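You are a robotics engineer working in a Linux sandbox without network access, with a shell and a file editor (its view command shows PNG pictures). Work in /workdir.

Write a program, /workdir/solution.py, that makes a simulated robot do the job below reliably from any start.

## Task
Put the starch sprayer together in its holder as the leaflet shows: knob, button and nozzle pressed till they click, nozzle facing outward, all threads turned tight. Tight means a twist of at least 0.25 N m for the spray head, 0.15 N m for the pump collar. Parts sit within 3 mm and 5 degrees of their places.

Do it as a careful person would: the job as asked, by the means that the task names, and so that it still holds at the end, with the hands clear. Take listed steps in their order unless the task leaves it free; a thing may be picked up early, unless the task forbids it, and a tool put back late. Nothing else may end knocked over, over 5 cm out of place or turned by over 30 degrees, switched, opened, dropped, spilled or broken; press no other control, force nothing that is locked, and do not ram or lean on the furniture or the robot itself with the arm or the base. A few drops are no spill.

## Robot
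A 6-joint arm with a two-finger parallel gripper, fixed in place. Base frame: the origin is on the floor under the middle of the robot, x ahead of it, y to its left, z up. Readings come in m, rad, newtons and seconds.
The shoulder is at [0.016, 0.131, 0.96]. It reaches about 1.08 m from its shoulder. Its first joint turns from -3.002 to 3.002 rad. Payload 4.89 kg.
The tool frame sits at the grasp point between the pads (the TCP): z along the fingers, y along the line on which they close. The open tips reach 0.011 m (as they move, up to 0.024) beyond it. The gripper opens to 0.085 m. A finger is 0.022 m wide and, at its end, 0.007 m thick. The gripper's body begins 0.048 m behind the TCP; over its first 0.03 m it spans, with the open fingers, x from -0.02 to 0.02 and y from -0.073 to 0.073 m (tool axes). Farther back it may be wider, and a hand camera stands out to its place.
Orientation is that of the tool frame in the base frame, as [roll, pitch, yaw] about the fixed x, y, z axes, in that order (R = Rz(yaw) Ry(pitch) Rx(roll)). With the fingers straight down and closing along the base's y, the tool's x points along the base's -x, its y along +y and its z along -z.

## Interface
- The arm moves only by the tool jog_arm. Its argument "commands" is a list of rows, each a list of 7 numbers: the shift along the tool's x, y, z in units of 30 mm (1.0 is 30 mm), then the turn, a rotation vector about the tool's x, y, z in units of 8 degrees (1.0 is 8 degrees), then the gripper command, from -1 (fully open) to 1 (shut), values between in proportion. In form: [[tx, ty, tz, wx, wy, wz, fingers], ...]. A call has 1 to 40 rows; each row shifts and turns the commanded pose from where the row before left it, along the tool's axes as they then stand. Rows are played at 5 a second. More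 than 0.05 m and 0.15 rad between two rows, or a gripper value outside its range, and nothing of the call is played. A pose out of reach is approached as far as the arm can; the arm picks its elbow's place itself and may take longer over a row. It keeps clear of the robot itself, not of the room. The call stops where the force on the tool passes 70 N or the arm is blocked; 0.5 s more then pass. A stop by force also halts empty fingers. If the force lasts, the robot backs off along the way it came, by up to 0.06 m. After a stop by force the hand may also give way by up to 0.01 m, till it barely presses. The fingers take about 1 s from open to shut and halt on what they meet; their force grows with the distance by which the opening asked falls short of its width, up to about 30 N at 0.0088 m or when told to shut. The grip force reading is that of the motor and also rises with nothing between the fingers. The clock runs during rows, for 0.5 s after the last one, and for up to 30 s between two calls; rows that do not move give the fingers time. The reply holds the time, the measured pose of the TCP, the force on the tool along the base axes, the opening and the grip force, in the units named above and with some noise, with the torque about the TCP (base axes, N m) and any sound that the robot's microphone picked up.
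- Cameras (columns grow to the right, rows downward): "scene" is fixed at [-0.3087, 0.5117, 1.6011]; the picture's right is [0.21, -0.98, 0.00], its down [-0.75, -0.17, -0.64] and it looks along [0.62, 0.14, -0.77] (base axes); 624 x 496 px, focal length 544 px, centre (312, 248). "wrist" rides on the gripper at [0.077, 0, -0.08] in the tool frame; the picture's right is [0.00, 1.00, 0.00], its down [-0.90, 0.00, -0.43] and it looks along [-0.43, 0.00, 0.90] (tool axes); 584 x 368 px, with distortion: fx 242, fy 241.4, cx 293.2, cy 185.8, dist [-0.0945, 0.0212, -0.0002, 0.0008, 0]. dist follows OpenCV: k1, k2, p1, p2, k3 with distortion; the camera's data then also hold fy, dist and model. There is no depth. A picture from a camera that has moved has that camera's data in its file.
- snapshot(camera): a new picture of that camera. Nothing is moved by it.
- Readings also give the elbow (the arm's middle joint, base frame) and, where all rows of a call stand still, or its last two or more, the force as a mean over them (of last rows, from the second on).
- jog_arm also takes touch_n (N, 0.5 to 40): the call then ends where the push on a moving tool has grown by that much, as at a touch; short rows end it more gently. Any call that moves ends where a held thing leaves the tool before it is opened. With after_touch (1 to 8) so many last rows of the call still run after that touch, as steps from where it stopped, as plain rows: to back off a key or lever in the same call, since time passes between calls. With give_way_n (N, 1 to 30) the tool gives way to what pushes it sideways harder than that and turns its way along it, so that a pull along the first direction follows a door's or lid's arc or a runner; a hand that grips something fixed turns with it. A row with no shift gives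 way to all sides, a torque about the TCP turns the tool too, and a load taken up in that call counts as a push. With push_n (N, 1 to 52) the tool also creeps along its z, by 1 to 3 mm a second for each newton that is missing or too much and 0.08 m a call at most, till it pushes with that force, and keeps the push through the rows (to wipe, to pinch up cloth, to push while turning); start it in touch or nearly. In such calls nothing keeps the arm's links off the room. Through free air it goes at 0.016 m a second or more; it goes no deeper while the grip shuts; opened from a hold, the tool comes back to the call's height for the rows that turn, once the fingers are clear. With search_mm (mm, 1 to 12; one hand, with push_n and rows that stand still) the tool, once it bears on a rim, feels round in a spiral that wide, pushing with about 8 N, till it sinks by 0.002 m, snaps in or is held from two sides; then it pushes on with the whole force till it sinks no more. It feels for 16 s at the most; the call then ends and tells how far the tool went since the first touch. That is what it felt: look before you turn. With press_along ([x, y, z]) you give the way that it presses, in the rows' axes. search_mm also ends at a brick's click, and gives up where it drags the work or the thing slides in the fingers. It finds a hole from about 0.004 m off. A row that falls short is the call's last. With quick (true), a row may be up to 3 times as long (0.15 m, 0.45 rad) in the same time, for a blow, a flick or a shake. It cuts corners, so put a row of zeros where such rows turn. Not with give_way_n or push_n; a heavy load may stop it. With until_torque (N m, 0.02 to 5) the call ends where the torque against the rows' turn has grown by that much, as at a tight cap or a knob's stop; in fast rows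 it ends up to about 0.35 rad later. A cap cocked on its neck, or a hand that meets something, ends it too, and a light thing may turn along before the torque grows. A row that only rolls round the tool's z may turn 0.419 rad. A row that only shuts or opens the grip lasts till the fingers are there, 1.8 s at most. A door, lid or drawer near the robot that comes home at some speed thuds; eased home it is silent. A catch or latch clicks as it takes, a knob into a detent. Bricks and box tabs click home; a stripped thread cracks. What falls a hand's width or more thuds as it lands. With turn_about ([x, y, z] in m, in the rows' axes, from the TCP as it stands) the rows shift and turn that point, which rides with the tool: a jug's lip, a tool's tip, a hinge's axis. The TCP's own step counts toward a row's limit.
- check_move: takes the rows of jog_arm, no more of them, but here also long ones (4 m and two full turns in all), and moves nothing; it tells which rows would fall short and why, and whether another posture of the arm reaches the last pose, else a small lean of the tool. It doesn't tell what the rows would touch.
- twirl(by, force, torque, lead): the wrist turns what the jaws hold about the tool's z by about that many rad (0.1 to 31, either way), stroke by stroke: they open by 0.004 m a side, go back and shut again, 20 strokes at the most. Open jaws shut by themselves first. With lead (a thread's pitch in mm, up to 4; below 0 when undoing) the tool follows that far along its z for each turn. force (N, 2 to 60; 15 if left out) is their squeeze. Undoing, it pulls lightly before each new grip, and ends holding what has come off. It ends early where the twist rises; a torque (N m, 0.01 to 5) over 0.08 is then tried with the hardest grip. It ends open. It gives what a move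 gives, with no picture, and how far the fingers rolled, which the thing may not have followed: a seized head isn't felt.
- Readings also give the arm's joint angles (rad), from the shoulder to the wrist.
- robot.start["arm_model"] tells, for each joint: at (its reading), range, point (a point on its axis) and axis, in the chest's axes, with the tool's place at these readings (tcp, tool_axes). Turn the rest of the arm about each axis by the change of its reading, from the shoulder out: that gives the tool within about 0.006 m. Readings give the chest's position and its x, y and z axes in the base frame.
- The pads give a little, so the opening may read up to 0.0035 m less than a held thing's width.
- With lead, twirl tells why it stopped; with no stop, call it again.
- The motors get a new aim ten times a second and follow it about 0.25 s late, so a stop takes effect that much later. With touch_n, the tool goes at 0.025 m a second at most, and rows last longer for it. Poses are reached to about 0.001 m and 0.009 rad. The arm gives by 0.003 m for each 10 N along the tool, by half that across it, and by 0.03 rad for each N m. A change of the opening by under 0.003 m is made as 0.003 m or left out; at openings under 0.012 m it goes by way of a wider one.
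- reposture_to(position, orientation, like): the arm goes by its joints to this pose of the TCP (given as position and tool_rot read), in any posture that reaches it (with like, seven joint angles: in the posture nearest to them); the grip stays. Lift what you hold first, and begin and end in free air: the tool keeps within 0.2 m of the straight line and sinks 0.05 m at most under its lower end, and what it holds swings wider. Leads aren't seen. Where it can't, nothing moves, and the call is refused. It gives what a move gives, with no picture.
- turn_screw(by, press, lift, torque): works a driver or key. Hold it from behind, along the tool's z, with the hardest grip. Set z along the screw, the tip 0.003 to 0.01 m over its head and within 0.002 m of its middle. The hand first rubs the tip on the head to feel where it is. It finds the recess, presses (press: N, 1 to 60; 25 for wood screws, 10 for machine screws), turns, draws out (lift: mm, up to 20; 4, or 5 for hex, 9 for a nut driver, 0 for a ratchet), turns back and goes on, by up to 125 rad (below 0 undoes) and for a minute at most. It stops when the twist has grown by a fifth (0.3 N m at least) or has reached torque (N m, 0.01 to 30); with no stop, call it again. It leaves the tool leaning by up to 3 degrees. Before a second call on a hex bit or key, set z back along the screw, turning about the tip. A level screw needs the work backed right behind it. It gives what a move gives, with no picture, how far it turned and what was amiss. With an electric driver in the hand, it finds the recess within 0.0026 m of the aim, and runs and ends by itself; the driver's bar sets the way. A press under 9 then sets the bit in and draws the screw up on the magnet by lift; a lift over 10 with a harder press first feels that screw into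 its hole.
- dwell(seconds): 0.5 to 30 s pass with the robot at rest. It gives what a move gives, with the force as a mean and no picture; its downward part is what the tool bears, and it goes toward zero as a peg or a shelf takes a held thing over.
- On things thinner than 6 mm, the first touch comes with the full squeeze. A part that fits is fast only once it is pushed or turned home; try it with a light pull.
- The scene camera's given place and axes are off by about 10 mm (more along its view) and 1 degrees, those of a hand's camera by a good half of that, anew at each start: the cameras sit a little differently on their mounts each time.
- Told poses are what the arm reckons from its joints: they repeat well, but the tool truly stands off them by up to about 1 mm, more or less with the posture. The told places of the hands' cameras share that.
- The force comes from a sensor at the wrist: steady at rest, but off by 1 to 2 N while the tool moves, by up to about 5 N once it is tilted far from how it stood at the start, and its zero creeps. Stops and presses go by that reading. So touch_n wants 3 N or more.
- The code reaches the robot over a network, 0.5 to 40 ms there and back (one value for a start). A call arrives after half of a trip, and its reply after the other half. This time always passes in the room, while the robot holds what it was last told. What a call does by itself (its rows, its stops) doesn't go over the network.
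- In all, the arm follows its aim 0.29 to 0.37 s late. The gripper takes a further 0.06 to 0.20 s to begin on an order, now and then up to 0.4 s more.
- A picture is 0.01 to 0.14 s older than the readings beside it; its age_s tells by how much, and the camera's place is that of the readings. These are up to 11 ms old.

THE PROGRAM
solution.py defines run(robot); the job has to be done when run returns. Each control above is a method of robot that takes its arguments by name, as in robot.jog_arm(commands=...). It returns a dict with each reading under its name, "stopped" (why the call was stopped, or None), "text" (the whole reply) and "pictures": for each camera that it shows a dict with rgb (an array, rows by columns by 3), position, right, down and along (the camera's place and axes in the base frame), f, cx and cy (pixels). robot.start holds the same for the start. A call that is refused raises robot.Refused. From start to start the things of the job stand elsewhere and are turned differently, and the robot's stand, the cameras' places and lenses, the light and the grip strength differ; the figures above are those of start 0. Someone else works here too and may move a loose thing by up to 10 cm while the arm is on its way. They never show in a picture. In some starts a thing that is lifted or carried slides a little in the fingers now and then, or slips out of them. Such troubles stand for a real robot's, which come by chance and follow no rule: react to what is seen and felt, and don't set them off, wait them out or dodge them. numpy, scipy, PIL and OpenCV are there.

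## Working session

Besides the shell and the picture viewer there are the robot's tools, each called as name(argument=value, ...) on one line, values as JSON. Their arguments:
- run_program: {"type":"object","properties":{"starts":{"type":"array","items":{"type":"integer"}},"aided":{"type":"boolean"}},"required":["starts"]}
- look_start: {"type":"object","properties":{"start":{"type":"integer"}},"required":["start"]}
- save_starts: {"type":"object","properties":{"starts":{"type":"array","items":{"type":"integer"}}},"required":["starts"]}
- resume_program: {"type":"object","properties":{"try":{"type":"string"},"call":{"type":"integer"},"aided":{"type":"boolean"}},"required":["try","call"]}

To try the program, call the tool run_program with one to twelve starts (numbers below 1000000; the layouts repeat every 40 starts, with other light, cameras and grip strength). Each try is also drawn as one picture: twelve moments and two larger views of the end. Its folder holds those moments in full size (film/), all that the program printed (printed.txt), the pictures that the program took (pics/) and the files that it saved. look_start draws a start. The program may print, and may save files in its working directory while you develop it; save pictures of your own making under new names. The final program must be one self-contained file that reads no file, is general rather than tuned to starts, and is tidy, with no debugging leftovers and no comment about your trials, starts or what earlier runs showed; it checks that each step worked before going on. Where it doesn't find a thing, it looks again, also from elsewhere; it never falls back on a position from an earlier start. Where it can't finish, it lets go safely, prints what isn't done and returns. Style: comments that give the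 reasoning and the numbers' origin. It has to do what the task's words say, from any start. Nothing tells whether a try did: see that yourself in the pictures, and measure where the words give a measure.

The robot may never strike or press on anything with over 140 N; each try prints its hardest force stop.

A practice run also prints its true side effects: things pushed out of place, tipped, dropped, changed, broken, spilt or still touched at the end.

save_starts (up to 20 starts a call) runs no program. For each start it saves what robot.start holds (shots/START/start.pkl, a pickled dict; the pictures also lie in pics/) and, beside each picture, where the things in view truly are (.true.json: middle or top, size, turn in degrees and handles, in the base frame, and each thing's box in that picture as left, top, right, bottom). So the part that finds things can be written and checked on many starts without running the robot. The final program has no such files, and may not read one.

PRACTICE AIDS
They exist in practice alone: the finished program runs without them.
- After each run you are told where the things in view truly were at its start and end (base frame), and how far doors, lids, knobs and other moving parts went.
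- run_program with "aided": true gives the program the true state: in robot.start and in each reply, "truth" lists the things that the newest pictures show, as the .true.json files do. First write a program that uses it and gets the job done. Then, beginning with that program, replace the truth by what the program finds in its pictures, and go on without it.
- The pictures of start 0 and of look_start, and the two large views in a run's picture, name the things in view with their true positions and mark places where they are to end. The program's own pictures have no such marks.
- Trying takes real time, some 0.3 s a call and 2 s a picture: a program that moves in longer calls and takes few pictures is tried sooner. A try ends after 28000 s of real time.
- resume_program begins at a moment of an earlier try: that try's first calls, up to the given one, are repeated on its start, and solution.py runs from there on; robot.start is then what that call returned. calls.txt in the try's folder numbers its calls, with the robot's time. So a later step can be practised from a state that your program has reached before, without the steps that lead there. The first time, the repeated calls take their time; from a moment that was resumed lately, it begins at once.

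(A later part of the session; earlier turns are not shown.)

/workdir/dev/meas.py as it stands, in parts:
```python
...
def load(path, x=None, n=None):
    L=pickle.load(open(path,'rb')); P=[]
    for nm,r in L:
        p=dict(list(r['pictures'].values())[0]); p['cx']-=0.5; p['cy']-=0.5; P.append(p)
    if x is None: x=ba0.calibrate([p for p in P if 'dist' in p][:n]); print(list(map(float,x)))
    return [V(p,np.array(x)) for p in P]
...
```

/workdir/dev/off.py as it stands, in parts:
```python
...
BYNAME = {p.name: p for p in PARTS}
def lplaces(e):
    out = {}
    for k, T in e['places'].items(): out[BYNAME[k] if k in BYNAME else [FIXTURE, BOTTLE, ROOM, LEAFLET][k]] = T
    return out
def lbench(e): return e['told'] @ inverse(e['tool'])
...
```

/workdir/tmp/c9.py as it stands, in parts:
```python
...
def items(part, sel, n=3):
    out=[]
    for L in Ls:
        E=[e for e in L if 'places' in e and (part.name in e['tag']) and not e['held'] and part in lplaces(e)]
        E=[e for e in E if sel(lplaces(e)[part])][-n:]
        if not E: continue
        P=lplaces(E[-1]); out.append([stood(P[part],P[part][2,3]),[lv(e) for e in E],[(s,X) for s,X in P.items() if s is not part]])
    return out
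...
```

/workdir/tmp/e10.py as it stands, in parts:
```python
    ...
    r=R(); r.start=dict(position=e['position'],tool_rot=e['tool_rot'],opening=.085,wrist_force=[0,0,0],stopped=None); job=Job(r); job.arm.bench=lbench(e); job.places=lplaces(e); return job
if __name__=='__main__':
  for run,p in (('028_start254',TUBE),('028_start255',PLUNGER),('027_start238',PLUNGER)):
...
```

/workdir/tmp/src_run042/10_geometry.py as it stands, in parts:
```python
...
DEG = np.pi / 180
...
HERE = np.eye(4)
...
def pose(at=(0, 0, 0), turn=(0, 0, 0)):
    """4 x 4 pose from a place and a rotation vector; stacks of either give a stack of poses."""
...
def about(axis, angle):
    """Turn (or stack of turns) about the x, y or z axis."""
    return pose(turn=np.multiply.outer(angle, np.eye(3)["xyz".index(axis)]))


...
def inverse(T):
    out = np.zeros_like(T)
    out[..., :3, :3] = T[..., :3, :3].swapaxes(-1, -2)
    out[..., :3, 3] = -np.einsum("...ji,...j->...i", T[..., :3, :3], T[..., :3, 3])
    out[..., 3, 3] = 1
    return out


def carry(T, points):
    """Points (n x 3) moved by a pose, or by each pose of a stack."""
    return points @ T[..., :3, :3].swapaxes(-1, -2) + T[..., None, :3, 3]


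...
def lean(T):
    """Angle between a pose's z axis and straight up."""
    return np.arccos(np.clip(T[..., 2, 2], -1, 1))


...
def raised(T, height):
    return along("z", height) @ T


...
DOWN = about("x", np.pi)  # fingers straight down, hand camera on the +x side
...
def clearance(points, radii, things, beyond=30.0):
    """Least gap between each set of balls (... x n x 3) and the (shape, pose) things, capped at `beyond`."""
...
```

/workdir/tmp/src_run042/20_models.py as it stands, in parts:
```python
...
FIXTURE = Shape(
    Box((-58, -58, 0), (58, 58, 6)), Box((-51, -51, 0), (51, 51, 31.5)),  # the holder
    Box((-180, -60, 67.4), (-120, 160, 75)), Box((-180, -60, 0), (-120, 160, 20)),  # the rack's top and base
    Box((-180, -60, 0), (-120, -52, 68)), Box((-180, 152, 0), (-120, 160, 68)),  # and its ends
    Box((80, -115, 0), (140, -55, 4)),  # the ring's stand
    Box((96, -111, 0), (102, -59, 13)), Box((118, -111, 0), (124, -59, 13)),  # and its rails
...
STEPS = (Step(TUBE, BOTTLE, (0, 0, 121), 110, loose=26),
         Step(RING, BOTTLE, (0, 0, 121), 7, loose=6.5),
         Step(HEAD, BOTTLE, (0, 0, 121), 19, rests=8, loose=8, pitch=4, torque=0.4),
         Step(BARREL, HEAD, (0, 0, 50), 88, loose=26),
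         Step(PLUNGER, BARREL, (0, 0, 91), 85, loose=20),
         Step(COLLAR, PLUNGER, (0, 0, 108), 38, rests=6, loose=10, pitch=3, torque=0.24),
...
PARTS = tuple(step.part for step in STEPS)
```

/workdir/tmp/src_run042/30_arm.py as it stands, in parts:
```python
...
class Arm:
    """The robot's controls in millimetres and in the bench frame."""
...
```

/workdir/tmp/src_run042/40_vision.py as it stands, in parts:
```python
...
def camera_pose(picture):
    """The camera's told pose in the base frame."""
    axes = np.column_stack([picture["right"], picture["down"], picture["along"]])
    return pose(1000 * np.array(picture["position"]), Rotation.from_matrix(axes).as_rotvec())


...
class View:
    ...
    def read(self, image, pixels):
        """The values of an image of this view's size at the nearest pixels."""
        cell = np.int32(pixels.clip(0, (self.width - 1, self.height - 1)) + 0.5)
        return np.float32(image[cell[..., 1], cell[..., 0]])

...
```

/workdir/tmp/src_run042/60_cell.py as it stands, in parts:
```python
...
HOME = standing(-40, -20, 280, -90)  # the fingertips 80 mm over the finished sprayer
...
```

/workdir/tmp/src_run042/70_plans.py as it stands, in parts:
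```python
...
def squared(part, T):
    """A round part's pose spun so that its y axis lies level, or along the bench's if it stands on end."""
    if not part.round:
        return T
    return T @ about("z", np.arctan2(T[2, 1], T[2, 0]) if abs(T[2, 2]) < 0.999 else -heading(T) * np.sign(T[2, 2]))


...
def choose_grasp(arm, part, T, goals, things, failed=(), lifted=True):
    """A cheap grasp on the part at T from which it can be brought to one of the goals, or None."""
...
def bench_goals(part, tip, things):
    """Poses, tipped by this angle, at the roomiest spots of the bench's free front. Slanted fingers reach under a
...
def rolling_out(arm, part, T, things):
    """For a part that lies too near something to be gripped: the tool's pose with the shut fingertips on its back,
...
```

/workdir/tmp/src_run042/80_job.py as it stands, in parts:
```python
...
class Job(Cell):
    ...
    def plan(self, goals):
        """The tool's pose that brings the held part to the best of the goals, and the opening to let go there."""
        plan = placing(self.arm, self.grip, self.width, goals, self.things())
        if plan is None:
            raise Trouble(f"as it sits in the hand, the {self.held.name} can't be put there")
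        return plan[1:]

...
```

View /workdir/tmp/m1.png

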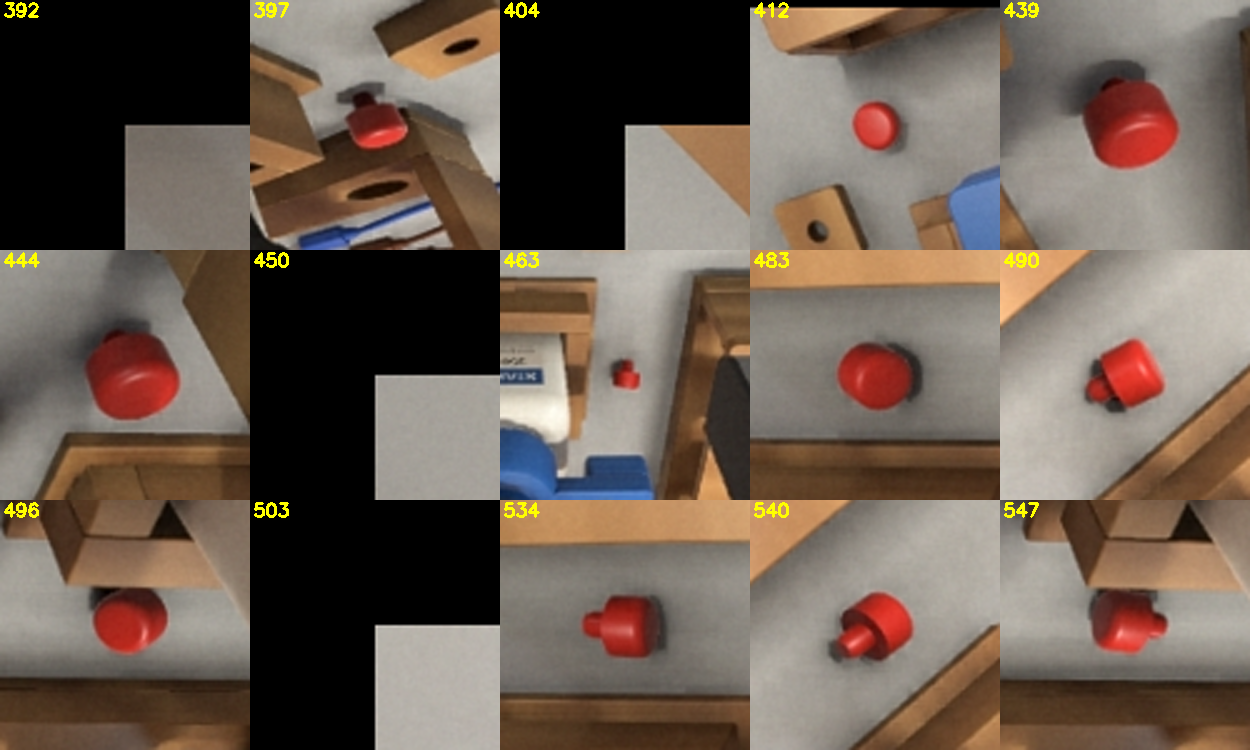

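```bash
cd /workdir; cp solution.py tmp/solution_042.py; ./build.sh dev/spy.py dev/y1.py; cat dev/y1.py; cat dev/show.sh; cat tmp/c1.py; cat dev/off.py; cat dev/mkresume.py
```

```text
2067 solution.py
_LOG = open('dev.txt', 'w')
def _v(T): return ' '.join('%.1f' % x for x in np.r_[T[:3, 3], Rotation.from_matrix(T[:3, :3]).as_rotvec() / DEG])
def dlog(job, *a): print('[%d %.0fs cpu%.0f]' % (job.robot.n, job.robot.last.get('time_s', 0), _tm.process_time()), *a, file=_LOG, flush=True)
def _truth(job, part):
    for e in job.robot.log[::-1][:3]:
        t = {t['name']: t for t in e['truth'] or []}.get(part if isinstance(part, str) else part.name)
        if t and 'tilt' in t:
            c = carry(inverse(job.arm.bench), 1000 * np.array([t['centre']]))[0]
            return c, t
    return None, None
def _vs(job, part, T):
    c, t = _truth(job, part)
    if c is None: return ''
    mid = part.middle + (dict([(HEAD, -5.5), (NOZZLE, 4.5)]).get(part, 0) - part.middle[0], 0, 0)
    return '| minus truth %s tilt %.0f/%s yaw %.0f/%.0f' % ((carry(T, mid[None])[0] - c).round(1), lean(T) / DEG, t['tilt'], heading(T) / DEG, wrap(t['yaw'] * DEG - heading(job.arm.bench)) / DEG)
def _wrap(cls, name, before=None, after=None):
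    f = getattr(cls, name)
    def g(self, *a, **k):
        old = self.robot.tag; self.robot.tag = name + ' ' + ' '.join(getattr(getattr(x, 'part', x), 'name', '') for x in a[:1]) if name not in ('push',) else old
        if before: before(self, *a)
        try: r = f(self, *a, **k)
        except Trouble as t: dlog(self, name, 'TROUBLE', t); raise
        except Exception as t:
            import traceback; traceback.print_exc(file=_LOG); _LOG.flush(); print('CRASH in', name, repr(t)); raise
        finally: self.robot.tag = old
        if after: after(self, r, *a)
        return r
    setattr(cls, name, g)
_wrap(Cell, 'find_the_bench', None, lambda j, r: dlog(j, 'bench', _v(j.arm.bench)))
_wrap(Cell, 'calibrate', None, lambda j, r: dlog(j, 'calibrated', _v(j.arm.bench), 'mount', _v(j.mount), 'leaflet', _v(j.places[LEAFLET]), 'gain', j.gain.round(2)))
_wrap(Cell, 'take_stock', None, lambda j, r, *a: dlog(j, 'stock', len(j.views), *['%s:%s' % (p.name.split()[1], ('%.0f,%.0f,%.0f/%.0f' % (*j.places[p][:3, 3], lean(j.places[p]) / DEG)) if p in j.places else 'LOST') for p in j.loose() if p in j.unsure or p not in j.places or not j.done and j.robot.n < 45]))
_wrap(Cell, 'track_bottle', None, lambda j, r, *a: dlog(j, '  bottle', _v(j.places[BOTTLE]), 'true', np.round(_truth(j, 'starch bottle')[0] if _truth(j, 'starch bottle')[1] else 0, 1), *(['head', _v(j.places[HEAD])] if HEAD in j.done else [])))
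_wrap(Cell, 'inspect', None, lambda j, r, p: dlog(j, 'inspect', p.name, _v(j.places[p]), 'q %.2f' % j.quality(p, j.places[p], j.views[-2:]), _vs(j, p, j.places[p])))
_wrap(Job, 'pick', lambda j, p, g, *a: dlog(j, 'pick', p.name, 'tilt %.0f cost %.1f open %.0f w %.0f' % (lean(j.places[p] @ g.tool @ DOWN) / DEG, g.cost, g.opening, g.width)), lambda j, r, p, g, *a: dlog(j, '  held', '%.1f' % j.width))
def _b(j): j._g = j.grip
_wrap(Job, 'check_grip', _b, lambda j, r: dlog(j, '  grip change', (carry(j.grip, j.held.middle[None]) - carry(j._g, j.held.middle[None]))[0].round(1), (Rotation.from_matrix((j.grip @ inverse(j._g))[:3, :3]).as_rotvec() / DEG).round(1), _vs(j, j.held, j.arm.tool @ j.grip)))
_wrap(Job, 'approach', None, lambda j, r, g, s, *a: dlog(j, '  approach', r, (j.arm.tool[:3, 3] - g[:3, 3]).round(1), 'F', j.arm.force.round(1), *(['part', (j.arm.tool @ j.grip)[:3, 3].round(1)] if j.held else [])))
_wrap(Job, 'push', None, lambda j, r, *a: dlog(j, '  push %.0f' % r, j.arm.clicks, 'F', j.arm.force.round(1), *(['part', (j.arm.tool @ j.grip)[:3, 3].round(1)] if j.held else [])))
_wrap(Job, 'lower', None, lambda j, r, *a: dlog(j, '  lower', r, 'part', (j.arm.tool @ j.grip)[:3, 3].round(1)))
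_fe = Arm.feel
def _feel(s, r):
    z = s.tool[:3, 3]; t = s.robot.last['time_s']; _fe(s, r); print('   feel %d %.0fs' % (r, s.robot.last['time_s'] - t), (s.tool[:3, 3] - z).round(1), s.stopped[17:70], file=_LOG, flush=True)
Arm.feel = _feel
for _n in ('aim_nozzle', 'insert', 'screw', 'press', 'restage', 'put_down', 'recover', 'roll_out', 'make_room', 'finish'): _wrap(Job, _n, lambda j, *a, _n=_n: dlog(j, _n), None)
_tw = Arm.twirl
def _twirl(s, **k):
    _tw(s, **k); print('   twirl', s.stopped, s.robot.last.get('fingers rolled'), s.robot.last.get('strokes'), s.robot.last.get('heard'), np.round(s.robot.last['wrist_torque'], 2), file=_LOG, flush=True)
Arm.twirl = _twirl
_look = Cell.look
def _look2(s):
    v = _look(s); s.robot.log[-1].update(camera=v.camera, tool=v.tool, gain=s.gain, places={getattr(k, 'name', n): T for n, (k, T) in enumerate(s.places.items())}, held=s.held and s.held.name, grip=s.grip); return v
Cell.look = _look2
_run = run
def run(robot):
    robot = Spy(robot)
    try: _run(robot)
    except Exception as e:
        import traceback; traceback.print_exc(file=_LOG); _LOG.flush(); print('CRASH', repr(e))
    finally: robot.save(); print('cpu %.0f s, %d calls, %d pictures' % (_tm.process_time(), robot.n, len(robot.log)))
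#!/bin/bash
# show.sh RUN from to
sed 's/  */ /g; s/ cpu[0-9]*//; s/minus truth/-T/; s/pump //; s/spray //' /workdir/runs/$1/dev.txt | sed -n "${2:-1},${3:-999}p" | cut -c1-${4:-150}
import sys
exec(open('/workdir/dev/off.py').read())
run,a,b=sys.argv[1],int(sys.argv[2]),int(sys.argv[3])
C=pickle.load(open(f'runs/{run}/calls.pkl','rb')); L=pickle.load(open(f'runs/{run}/log.pkl','rb')); e=[e for e in L if 'places' in e][-1]
e['told']=pose(1000*np.array(e['position']),Rotation.from_euler('xyz',e['tool_rot']).as_rotvec()); B=inverse(lbench(e))
for n,name,tag,kw,r in C:
    if a<=n<=b and 'position' in r:
        T=B@pose(1000*np.array(r['position']),Rotation.from_euler('xyz',r['tool_rot']).as_rotvec())
        print(n,'%.1f'%r['time_s'],name,tag[:18],{k:v for k,v in kw.items() if k!='press_along'},T[:3,3].round(1),'hd %.0f tilt %.0f'%(heading(T)/DEG,lean(T@DOWN)/DEG),'op %.1f'%(1000*r['opening']),np.round(r['wrist_force'],1),r.get('heard') or '',(r['stopped'] or '')[:110])
"""offline helpers: load the sources and a run's pictures"""
import glob, pickle, json, time, sys, os
for _f in sorted(glob.glob('/workdir/src/*.py')): exec(compile(open(_f).read(), _f, 'exec'))
exec(open('/workdir/dev/spy.py').read())
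sys.path.insert(0, '/workdir/dev'); from sheet import sheet
np.set_printoptions(suppress=True, precision=2, linewidth=170)
I4 = np.eye(4)
def load_log(run):
    L = pickle.load(open(f'{run}/log.pkl', 'rb'))
    files = {c: sorted(glob.glob(f'{run}/pics/*_{c}.png'), key=lambda f: int(os.path.basename(f).split('_')[0])) for c in ('wrist', 'scene')}
    for e in L:
        e['pic']['rgb'] = cv2.imread(files[e['cam']].pop(0))[:, :, ::-1].copy()
        e['told'] = pose(1000 * np.array(e['position']), Rotation.from_euler('xyz', e['tool_rot']).as_rotvec())
    return L
def mk_view(e, bench, mount, gain=1.0):
    if e['cam'] == 'scene': return View(e['pic'], inverse(bench) @ camera_pose(e['pic']))
    return View(e['pic'], inverse(bench) @ camera_pose(e['pic']) @ mount, inverse(bench) @ e['told'], 1000 * e['opening'], gain)
def vec(T): return np.r_[T[:3, 3], Rotation.from_matrix(T[:3, :3]).as_rotvec() / DEG]
def overlay(view, items, things=(), centre=None, half=None, px=500, label='', step=1.5, col=(0, 255, 255)):
    im = np.uint8(view.rgb.clip(0, 255))[:, :, ::-1].copy()
    if centre is None: s = px / view.width; M = np.array([[s, 0, (s-1)/2], [0, s, (s-1)/2]]); size = (px, int(view.height * s))
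    else:
        c = view.project(np.array(centre, float)); hp = half * view.matrix[0, 0] / length(centre - view.eye); s = px / (2 * hp)
        M = np.array([[s, 0, px / 2 - s * c[0]], [0, s, px / 2 - s * c[1]]]); size = (px, px)
    im = cv2.warpAffine(im, M, size, flags=cv2.INTER_CUBIC)
    for shape, T in items:
        P, W = shape.edges(T, view.eye, step); P = P[length(W) > 0]; P = P[view.sees(P, [(shape, T)] + [t for t in things if t[0] is not shape])]
        for q in view.project(P) * s + M[:, 2]: cv2.circle(im, (int(q[0] * 16), int(q[1] * 16)), 10, col, -1, cv2.LINE_AA, 4)
    cv2.putText(im, label, (5, 15), 0, 0.5, (0, 255, 0), 1)
    return im

def dimfit(make, x0, data, reaches=(2, 1.5, 1, 1, 0.7, 0.7), slack=2.0, free=None, step=1.5):
    """data: list of [T, views, things]; fits the dimensions x and (by `free` slack) each pose"""
    x = np.array(x0, float); ch = np.zeros(len(x) + 6 * len(data))
    for reach in reaches:
        S = make(*x); D = [make(*(x + 1e-3 * np.eye(len(x))[k])) for k in range(len(x))]; rows = []
        for i, (T, views, things) in enumerate(data):
            for v in views:
                P, W = S.edges(T, v.eye, step); seen = v.sees(P, [(S, T)] + things) & (length(W) > 0)
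                if not seen.any(): continue
                px, n = v.normals(P[seen], W[seen]); off, clear = v.edge_near(px, n, reach)
                push = np.column_stack([dot(v.project(P[seen] + 0.1 * k) - px, n) / 0.1 for k in np.eye(3)])
                J = np.zeros((len(px), len(ch)))
                for k, d in enumerate(D):
                    Q = d.edges(T, v.eye, step)[0]
                    if Q.shape == P.shape: J[:, k] = dot((Q - P)[seen], push) / 1e-3
                J[:, len(x) + 6 * i:len(x) + 6 * i + 6] = pose_slopes(P[seen], push, T); rows.append((J, off, clear))
        st = best_step(rows, reach, np.r_[np.full(len(x), slack), np.tile(free if free is not None else [1e-3] * 6, len(data))], ch); ch += st; x += st[:len(x)]
        for i, d in enumerate(data): s6 = st[len(x) + 6 * i:][:6]; d[0] = d[0] @ pose(s6[:3], s6[3:] * DEG)
    return x
def calibrated(run):
    """log, mount, bench for an aided run whose first pictures are the survey"""
    L = load_log(run); f = f'{run}/cal.pkl'
    if not os.path.exists(f):
        W = [e for e in L if e['tag'] == 'survey']; mount = calibrate([e['pic'] for e in W]); b = true_bench(L[0])
        T, seat = fit_mount(LANDMARKS, I4, [mk_view(e, b, mount) for e in W], [(BOTTLE, I4)], (3, 2, 1.5, 1, .7, .7))
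        pickle.dump((mount @ seat, b @ pose(T[:3, 3], (0, 0, heading(T)))), open(f, 'wb'))
    return (L, *pickle.load(open(f, 'rb')))
def survey_views(run, tag='survey'):
    L, mount, bench = calibrated(run); W = [e for e in L if e['tag'] == tag]
    V = [mk_view(e, bench, mount) for e in W]; g = white_balance(V)
    P = {}
    for e in L[:12]: P.update(true_places(e, bench))
    return [mk_view(e, bench, mount, g) for e in W], P, (L, mount, bench, g)
def lv(e):
    return View(e['pic'], e['camera'], e['tool'], 1000 * e['opening'], e['gain'])
BYNAME = {p.name: p for p in PARTS}
def lplaces(e):
    out = {}
    for k, T in e['places'].items(): out[BYNAME[k] if k in BYNAME else [FIXTURE, BOTTLE, ROOM, LEAFLET][k]] = T
    return out
def lbench(e): return e['told'] @ inverse(e['tool'])
def ltruth(e, part):
    t = true_things(e).get(part.name)
    return t and (carry(inverse(lbench(e)), 1000 * np.array([t['centre']]))[0], t['tilt'], t['yaw'], t)
class _NoArm:
    def jaws(s, *a): pass
def mk_cell(places, views=(), done=(), cls=None):
    c = (cls or Cell).__new__(cls or Cell); c.places = dict(places); c.views = list(views); c.done = list(done); c.unsure = set(); c.refuted = {p: [] for p in PARTS}; c.held = None; c.likeliest = {p: [pose((0,0,100))] for p in PARTS}; c.likeliest[PLUNGER] += [stood(hole.at, PLUNGER.stands) for hole in RACK_HOLES]
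    c.random = np.random.default_rng(0); c.arm = _NoArm(); c.tour = lambda *a: []; c.fast = set(); return c
def all_views(L):
    """gives every wrist picture of a y1 log its camera, tool and gain"""
    ref = [e for e in L if 'camera' in e][-1]; bench = lbench(ref); mount = inverse(inverse(bench) @ camera_pose(ref['pic'])) @ ref['camera']
    for e in L:
        if e['cam'] == 'wrist': e.update(camera=inverse(bench) @ camera_pose(e['pic']) @ mount, tool=inverse(bench) @ e['told'], gain=ref['gain'])
    return bench
"""mkresume.py RUN CALL DONE [STEPS]: writes dev/z2.py, which goes on from the logged state at that picture"""
import sys
exec(open('/workdir/dev/off.py').read())
run,n,done=sys.argv[1],int(sys.argv[2]),int(sys.argv[3]); steps=int(sys.argv[4]) if len(sys.argv)>4 else 9
L=pickle.load(open(f'runs/{run}/log.pkl','rb')); e=[e for e in L if 'places' in e and e['n']<=n][-1]
e['told']=pose(1000*np.array(e['position']),Rotation.from_euler('xyz',e['tool_rot']).as_rotvec())
bench=lbench(e); mount=inverse(inverse(bench)@camera_pose(e['pic']))@e['camera']
open('/workdir/dev/z2.py','w').write(f'''
def _assemble(j):
    names = {{p.name: p for p in PARTS}}
    j.arm.bench, j.mount, j.gain = np.array({bench.tolist()}), np.array({mount.tolist()}), np.array({np.array(e['gain']).tolist()})
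    j.places = {{names.get(k) or [FIXTURE, BOTTLE, ROOM, LEAFLET][k]: np.array(T) for k, T in { {k:T.tolist() for k,T in e['places'].items()} }.items()}}
    j.done = list(PARTS[:{done}]); j.arm.fingers = float(np.clip(1 - 2 * j.arm.opening / WIDEST, -1, 1))
    for s in STEPS[{done}:{done}+{steps}]:
        j.likeliest[s.part].append(raised(seat(s, j.places), s.rests)) if s.onto in j.done + [BOTTLE] else 0
        j.fit_part(s)
Job.assemble = _assemble
''')
print('resume at call', e['n'], e['tag'])
```

run_program(starts=[735,732], aided=true)

```text
start 735: the program ran to its end; ended at 892 s after 496 calls; force stops 0; side effects: none; picture: runs/044_start735/film.png
truly, at the start (base frame, m): dip tube middle [0.093, 0.532, 0.791], turned 170.0 degrees; sealing ring middle [0.255, 0.575, 0.756], turned 0.0 degrees; pump barrel middle [-0.007, 0.49, 0.785], turned -76.0 degrees; pump plunger middle [-0.005, 0.78, 0.8], turned 0.0 degrees; spray head middle [0.28, 0.732, 0.765], turned -41.0 degrees; pump collar middle [0.266, 0.467, 0.749], turned -42.0 degrees; pump knob middle [0.323, 0.63, 0.75], turned -8.0 degrees; thumb button middle [0.052, 0.604, 0.749], turned -8.0 degrees; spray nozzle middle [0.11, 0.784, 0.75], turned -18.0 degrees; brown lead middle [-0.23, 0.653, 0.743]; yellow lead middle [-0.355, 0.654, 0.743]; brown plug middle [-0.196, 0.726, 0.746], turned 0.0 degrees; blue plug middle [-0.13, 0.726, 0.746], turned 0.0 degrees; brown plug middle [-0.264, 0.726, 0.746], turned 0.0 degrees
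truly, at the end (base frame, m): spray head middle [0.14, 0.66, 0.867], turned 1.0 degrees; pump collar middle [0.146, 0.66, 0.889], turned -27.0 degrees; pump knob middle [0.147, 0.66, 0.919], turned 7.0 degrees; thumb button middle [0.096, 0.66, 0.87], turned -10.0 degrees; spray nozzle middle [0.206, 0.661, 0.883], turned 2.0 degrees; starch bottle middle [0.146, 0.66, 0.803], turned 0.0 degrees; leaflet middle [0.135, 0.944, 0.873], turned -5.0 degrees; blue plug middle [-0.13, 0.726, 0.746], turned 0.0 degrees; brown plug middle [-0.196, 0.726, 0.746], turned 0.0 degrees; brown lead middle [-0.23, 0.653, 0.743]
the dip tube is fitted
the sealing ring is fitted
the spray head is fitted
the pump barrel is fitted
the pump plunger is fitted
the pump collar is fitted
the pump knob is fitted
the thumb button is fitted
the spray nozzle is fitted
the sprayer is put together
cpu 50 s, 496 calls, 72 pictures

start 732: the program ran to its end; ended at 1095 s after 593 calls; force stops 0; side effects: none; picture: runs/044_start732/film.png
truly, at the start (base frame, m): dip tube middle [0.151, 0.544, 0.791], turned -145.0 degrees; sealing ring middle [0.355, 0.675, 0.756], turned 0.0 degrees; pump barrel middle [0.043, 0.894, 0.785], turned 45.0 degrees; pump plunger middle [0.095, 0.88, 0.8], turned 0.0 degrees; spray head middle [0.372, 0.815, 0.765], turned 66.0 degrees; pump collar middle [0.474, 0.911, 0.749], turned 179.0 degrees; pump knob middle [0.334, 0.553, 0.75], turned -150.0 degrees; thumb button middle [0.466, 0.811, 0.749], turned 68.0 degrees; spray nozzle middle [0.182, 0.914, 0.75], turned 21.0 degrees; yellow lead middle [-0.255, 0.754, 0.743]; brown lead middle [-0.13, 0.753, 0.743]
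truly, at the end (base frame, m): spray head middle [0.239, 0.761, 0.867], turned -1.0 degrees; pump collar middle [0.244, 0.761, 0.889], turned 162.0 degrees; pump knob middle [0.244, 0.761, 0.919], turned -135.0 degrees; thumb button middle [0.194, 0.761, 0.87], turned 68.0 degrees; spray nozzle middle [0.304, 0.76, 0.883], turned -1.0 degrees; starch bottle middle [0.244, 0.761, 0.803], turned 1.0 degrees; blue plug middle [-0.03, 0.826, 0.746], turned 0.0 degrees; leaflet middle [0.291, 1.064, 0.873], turned -2.0 degrees; brown plug middle [-0.096, 0.826, 0.746], turned 0.0 degrees; brown lead middle [-0.13, 0.753, 0.743]
the dip tube is fitted
the sealing ring is fitted
the spray head left the fingers
the spray head is fitted
the pump barrel is fitted
the pump plunger left the fingers
the pump plunger is fitted
the pump collar is fitted
the pump knob is fitted
the thumb button is fitted
the spray nozzle is fitted
the sprayer is put together
cpu 82 s, 593 calls, 91 pictures
```

```bash
cd /workdir; cat > tmp/m2.py <<'EOF'
exec(open('/workdir/dev/off.py').read())
r='runs/043_start735'
snaps=[l.split() for l in open(r+'/calls.txt') if 'snapshot' in l]
files=sorted(glob.glob(r+'/pics/*_wrist.json'))[1:]
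print(len(snaps),len(files))
L=pickle.load(open('runs/044_start735/log.pkl','rb')); e=[e for e in L if 'places' in e][-1]
e['told']=pose(1000*np.array(e['position']),Rotation.from_euler('xyz',e['tool_rot']).as_rotvec()); B=inverse(lbench(e))
cam_in_tool=inverse(e['told'])@camera_pose(e['pic'])
for s,f in zip(snaps,files):
    n=int(os.path.basename(f).split('_')[0])
    if 380<n<560:
        T=B@camera_pose(json.load(open(f)))@inverse(cam_in_tool)
        print(s[0],s[1],n,T[:3,3].round(1),'z',T[:3,2].round(2),'y',T[:3,1].round(2),'tilt %.0f'%(lean(T@DOWN)/DEG))
EOF
python tmp/m2.py; grep -n -i -A6 "inspect thumb" runs/044_start735/dev.txt | sed 's/  */ /g' | cut -c1-170 | head -20
```

```text
129 129
341 672.4 383 [ 54.3  47.9 189.1] z [-0. -0. -1.] y [ 0.34  0.94 -0.  ] tilt 0
344 679.1 386 [  6.3  65.  200.2] z [-0.4   0.15 -0.91] y [-0.35 -0.94 -0.  ] tilt 25
350 688.1 392 [152.8 -29.   50.3] z [ 0.  0. -1.] y [-0. -1. -0.] tilt 0
355 696.7 397 [113.9 -48.5  61.4] z [-0.21  0.37 -0.91] y [-0.87 -0.5   0.  ] tilt 25
361 710.5 404 [171.6 -24.8  52.6] z [ 0.15 -0.09 -0.98] y [0.5  0.87 0.  ] tilt 10
369 721.2 412 [ -2.3   0.7 221.5] z [ 0.17 -0.05 -0.98] y [ 0.26  0.97 -0.  ] tilt 10
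387 744.0 431 [ 22.9  -8.2 219. ] z [ 0. -0. -1.] y [ 0.34  0.94 -0.  ] tilt 0
390 748.5 434 [  1.9   5.3 225. ] z [ 0.07  0.42 -0.91] y [-0.99  0.17  0.  ] tilt 25
395 756.0 439 [-29.4 -75.6  59.7] z [ 0.21  0.36 -0.91] y [-0.86  0.5   0.  ] tilt 25
400 764.3 444 [ -77.5 -120.9   61.7] z [ 0.42  0.   -0.91] y [-0.  1. -0.] tilt 25
406 774.8 450 [-92.5 -55.5  59.2] z [-0. -0. -1.] y [-0.  1. -0.] tilt 0
418 792.0 463 [  -0.3 -170.5  249. ] z [ 0.    0.01 -1.  ] y [-1. -0. -0.] tilt 0
421 794.7 466 [-40.1  38.8 248.7] z [ 0. -0. -1.] y [-1. -0. -0.] tilt 0
424 798.9 469 [110.4 100.3 230. ] z [ 0.31 -0.01 -0.95] y [ 0.   -1.    0.01] tilt 18
427 801.4 472 [120.8 -89.8 239. ] z [ 0.08 -0.03 -1.  ] y [-0.34 -0.94 -0.  ] tilt 5
430 807.1 475 [-149.7  -60.   239.2] z [ 0.17  0.03 -0.98] y [-0.17  0.98  0.  ] tilt 10
433 809.7 478 [-110.3  110.4  249.7] z [-0.16  0.06 -0.99] y [ 0.34  0.94 -0.  ] tilt 10
438 817.5 483 [-57.1 106.   87.9] z [ 0.  0. -1.] y [0. 1. 0.] tilt 0
444 826.1 490 [-96.3 -88.7  70.2] z [-0.32  0.27 -0.91] y [0.64 0.77 0.  ] tilt 25
450 838.5 496 [-70.8 106.   90.8] z [-0.42  0.   -0.91] y [ 0. -1. -0.] tilt 25
457 855.0 503 [-88.7  30.6  57.5] z [ 0.1  -0.28 -0.96] y [ 0.34  0.91 -0.23] tilt 17
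467 869.9 514 [   0.4 -169.6  249.4] z [ 0. -0. -1.] y [-1. -0. -0.] tilt 0
470 872.6 517 [-40.3  39.9 250.2] z [ 0. -0. -1.] y [-1. -0. -0.] tilt 0
473 876.8 520 [110.6  99.6 230. ] z [ 0.31  0.   -0.95] y [-0. -1. -0.] tilt 18
476 879.3 523 [120.3 -90.  239.3] z [ 0.08 -0.03 -1.  ] y [-0.34 -0.94 -0.  ] tilt 5
479 885.1 526 [-149.6  -59.8  241.1] z [ 0.17  0.03 -0.99] y [-0.17  0.99 -0.  ] tilt 10
482 887.6 529 [-110.   110.6  249.2] z [-0.16  0.05 -0.98] y [ 0.34  0.94 -0.  ] tilt 10
487 894.5 534 [-57.8 105.4  89. ] z [ 0.01  0.   -1.  ] y [-0.  1.  0.] tilt 0
493 903.2 540 [-97.5 -88.5  69.8] z [-0.32  0.27 -0.91] y [0.64 0.77 0.  ] tilt 25
499 915.5 547 [-70.6 106.7  92.1] z [-0.43  0.   -0.91] y [ 0. -1. -0.] tilt 25
505 951.8 553 [-71.8 113.6  93. ] z [-0.43 -0.   -0.91] y [ 0. -1. -0.] tilt 25
510 956.9 558 [-145.7   46.1  132.4] z [ 0.4  -0.15 -0.91] y [-0.35 -0.94  0.  ] tilt 25
94:[406 762s cpu42] inspect thumb button -92.5 -56.0 -0.0 -0.0 -0.0 -83.6 q 0.77 | minus truth [ 0.5 -0.3 -0. ] tilt 0/0 yaw -84/-8
95-[406 762s cpu43] pick thumb button tilt 0 cost 2.3 open 28 w 17
96-[414 776s cpu43] approach True [-0.3 -0.6 -0.3] F [-0.1 -0.5 -0.8]
97-[416 779s cpu43] held 17.6
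98-[416 779s cpu43] insert
99-[422 786s cpu44] grip change [ 0.6 0. -0. ] [ 0. -0. -0.] | minus truth [-0.2 0.1 -1.1] tilt 0/1 yaw 0/-8
100-[427 794s cpu45] approach False [-0.1 0.7 2.1] F [-0.6 0.8 0.5] part [-49.5 -1.5 121.7]
--
104:[444 813s cpu45] inspect thumb button -49.3 -2.1 120.2 -2.4 -1.0 -0.0 q 0.70 | minus truth [ 0.6 0.1 -0.9] tilt 3/0 yaw 0/-8
105-[454 830s cpu46] inspect spray nozzle -39.2 125.7 0.0 -0.0 -0.0 -18.5 q 0.68 | minus truth [0.1 0. 0.1] tilt 0/0 yaw -18/-18
106-[454 830s cpu47] pick spray nozzle tilt 0 cost 1.6 open 36 w 18
107-[462 844s cpu47] approach True [0. 0.3 0.8] F [ 0.5 -0.1 0.2]
108-[464 847s cpu47] held 18.9
109-[464 847s cpu47] insert
110-[469 854s cpu49] grip change [-0.5 -0.1 0. ] [-0. 0. 0.] | minus truth [-1.2 0.2 -0.5] tilt 0/0 yaw 1/2
```

```bash
cd /workdir; python - <<'EOF'
import cv2, numpy as np, glob, pickle, os
L=pickle.load(open('runs/044_start735/log.pkl','rb')); W=[e for e in L if e['cam']=='wrist']
F=sorted(glob.glob('runs/044_start735/pics/*_wrist.png'))
k=[i for i,e in enumerate(W) if e['tag'].startswith('pick thumb')][0]
a=cv2.imread('runs/043_start735/pics/450_wrist.png'); b=cv2.imread(F[k]); c=cv2.imread('runs/043_start735/pics/503_wrist.png'); d=cv2.imread('runs/043_start735/pics/466_wrist.png')
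cv2.imwrite('tmp/m1.png',np.vstack([np.hstack([a,b]),np.hstack([c,d])]))
EOF
```

```text
(no output)
```

View /workdir/tmp/m1.png

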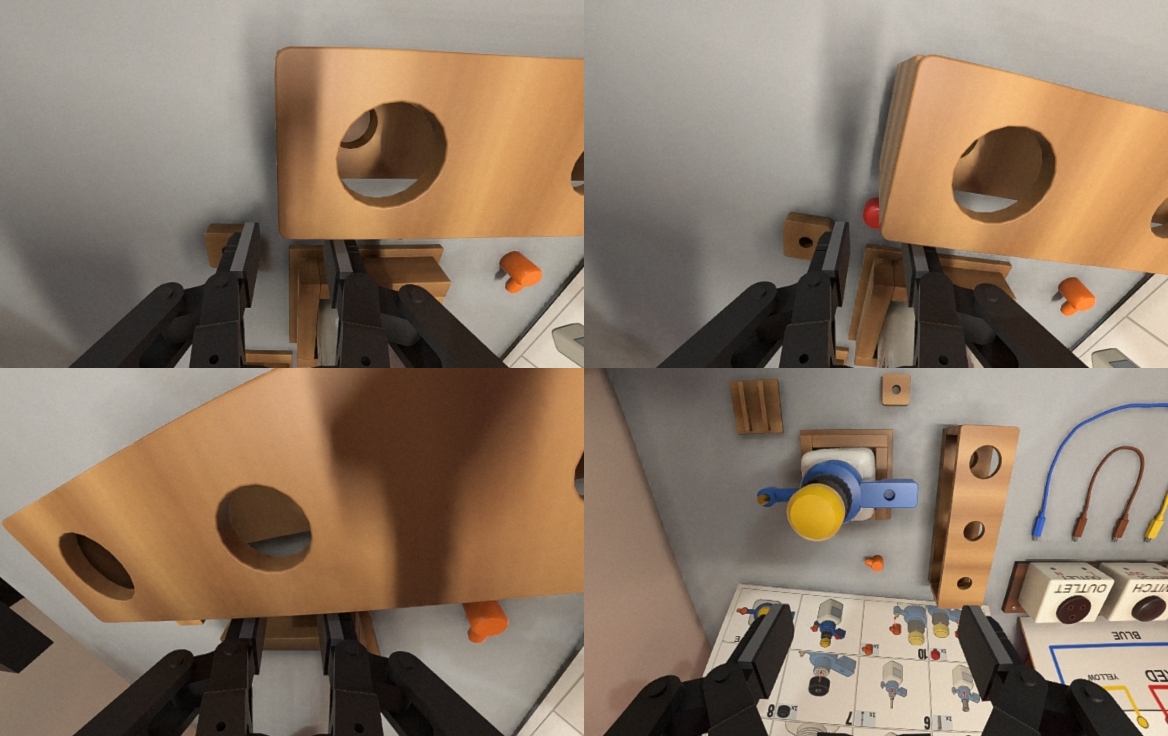

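```bash
cd /workdir
cat > tmp/m3.py <<'EOF'
exec(open('/workdir/dev/off.py').read())
def setup(run, name):
    L=pickle.load(open(f'runs/{run}/log.pkl','rb')); e=[e for e in L if 'places' in e and e['tag'].startswith('pick '+name)][0]
    e['told']=pose(1000*np.array(e['position']),Rotation.from_euler('xyz',e['tool_rot']).as_rotvec())
    arm=Arm.__new__(Arm); arm.bench=lbench(e); arm.told=arm.bench@HOME; arm.opening=85
    P=lplaces(e); return arm,P
def lying(part,x,y,turn,tip=90):
    T=pose((x,y,0))@about('z',turn*DEG)@about('y',tip*DEG)@pose(-part.middle)
    return squared(part,raised(T,-carry(T,part.skin)[:,2].min()))
def can(arm,part,T,P):
    things=[(s,t) for s,t in P.items() if s is not part]
    step=STEPS[PARTS.index(part)]
    for tip in (0,90*DEG,180*DEG):
        if choose_grasp(arm,part,T,bench_goals(part,tip,things),things): return 'g'
    return 'r' if rolling_out(arm,part,T,things) else 'X'
if __name__=='__main__':
    name,tip,turn=sys.argv[1],int(sys.argv[2]),int(sys.argv[3]); part=BYNAME[name]
    arm,P=setup('044_start735',name)
    P={s:t for s,t in P.items() if s not in PARTS or PARTS.index(s)<PARTS.index(part)}
    out=[]
    for x in (-108,-95,-82,-69):
        row=''
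        for y in range(-60,101,20):
            T=lying(part,x,y,turn,tip)
            row+= '#' if clearance(carry(T,part.skin),0,[(FIXTURE,HERE)])<0 else can(arm,part,T,P)
        out.append(row)
    print(name,tip,turn,' '.join(out),'cpu %.0f'%time.process_time())
EOF
nproc; export OMP_NUM_THREADS=1 OPENBLAS_NUM_THREADS=1; for a in "0 0" "90 0" "90 45" "90 90"; do timeout 550 python tmp/m3.py "thumb button" $a & done; wait
```

```text
2
thumb button 90 0 ggXXrgggg gggrggggg gggXggggg ggXXXgggg cpu 166
thumb button 90 45 XXXXrrrrr XXrrXgggg gXXXXrggg ######ggg cpu 181
thumb button 90 90 XXXXrrrrr gXrrXrrrr gXXXXrrrr XXXXXXggg cpu 270
thumb button 0 0 gXXXrrggg ggXrrgggg gggXggggg ggXXXgggg cpu 360
```

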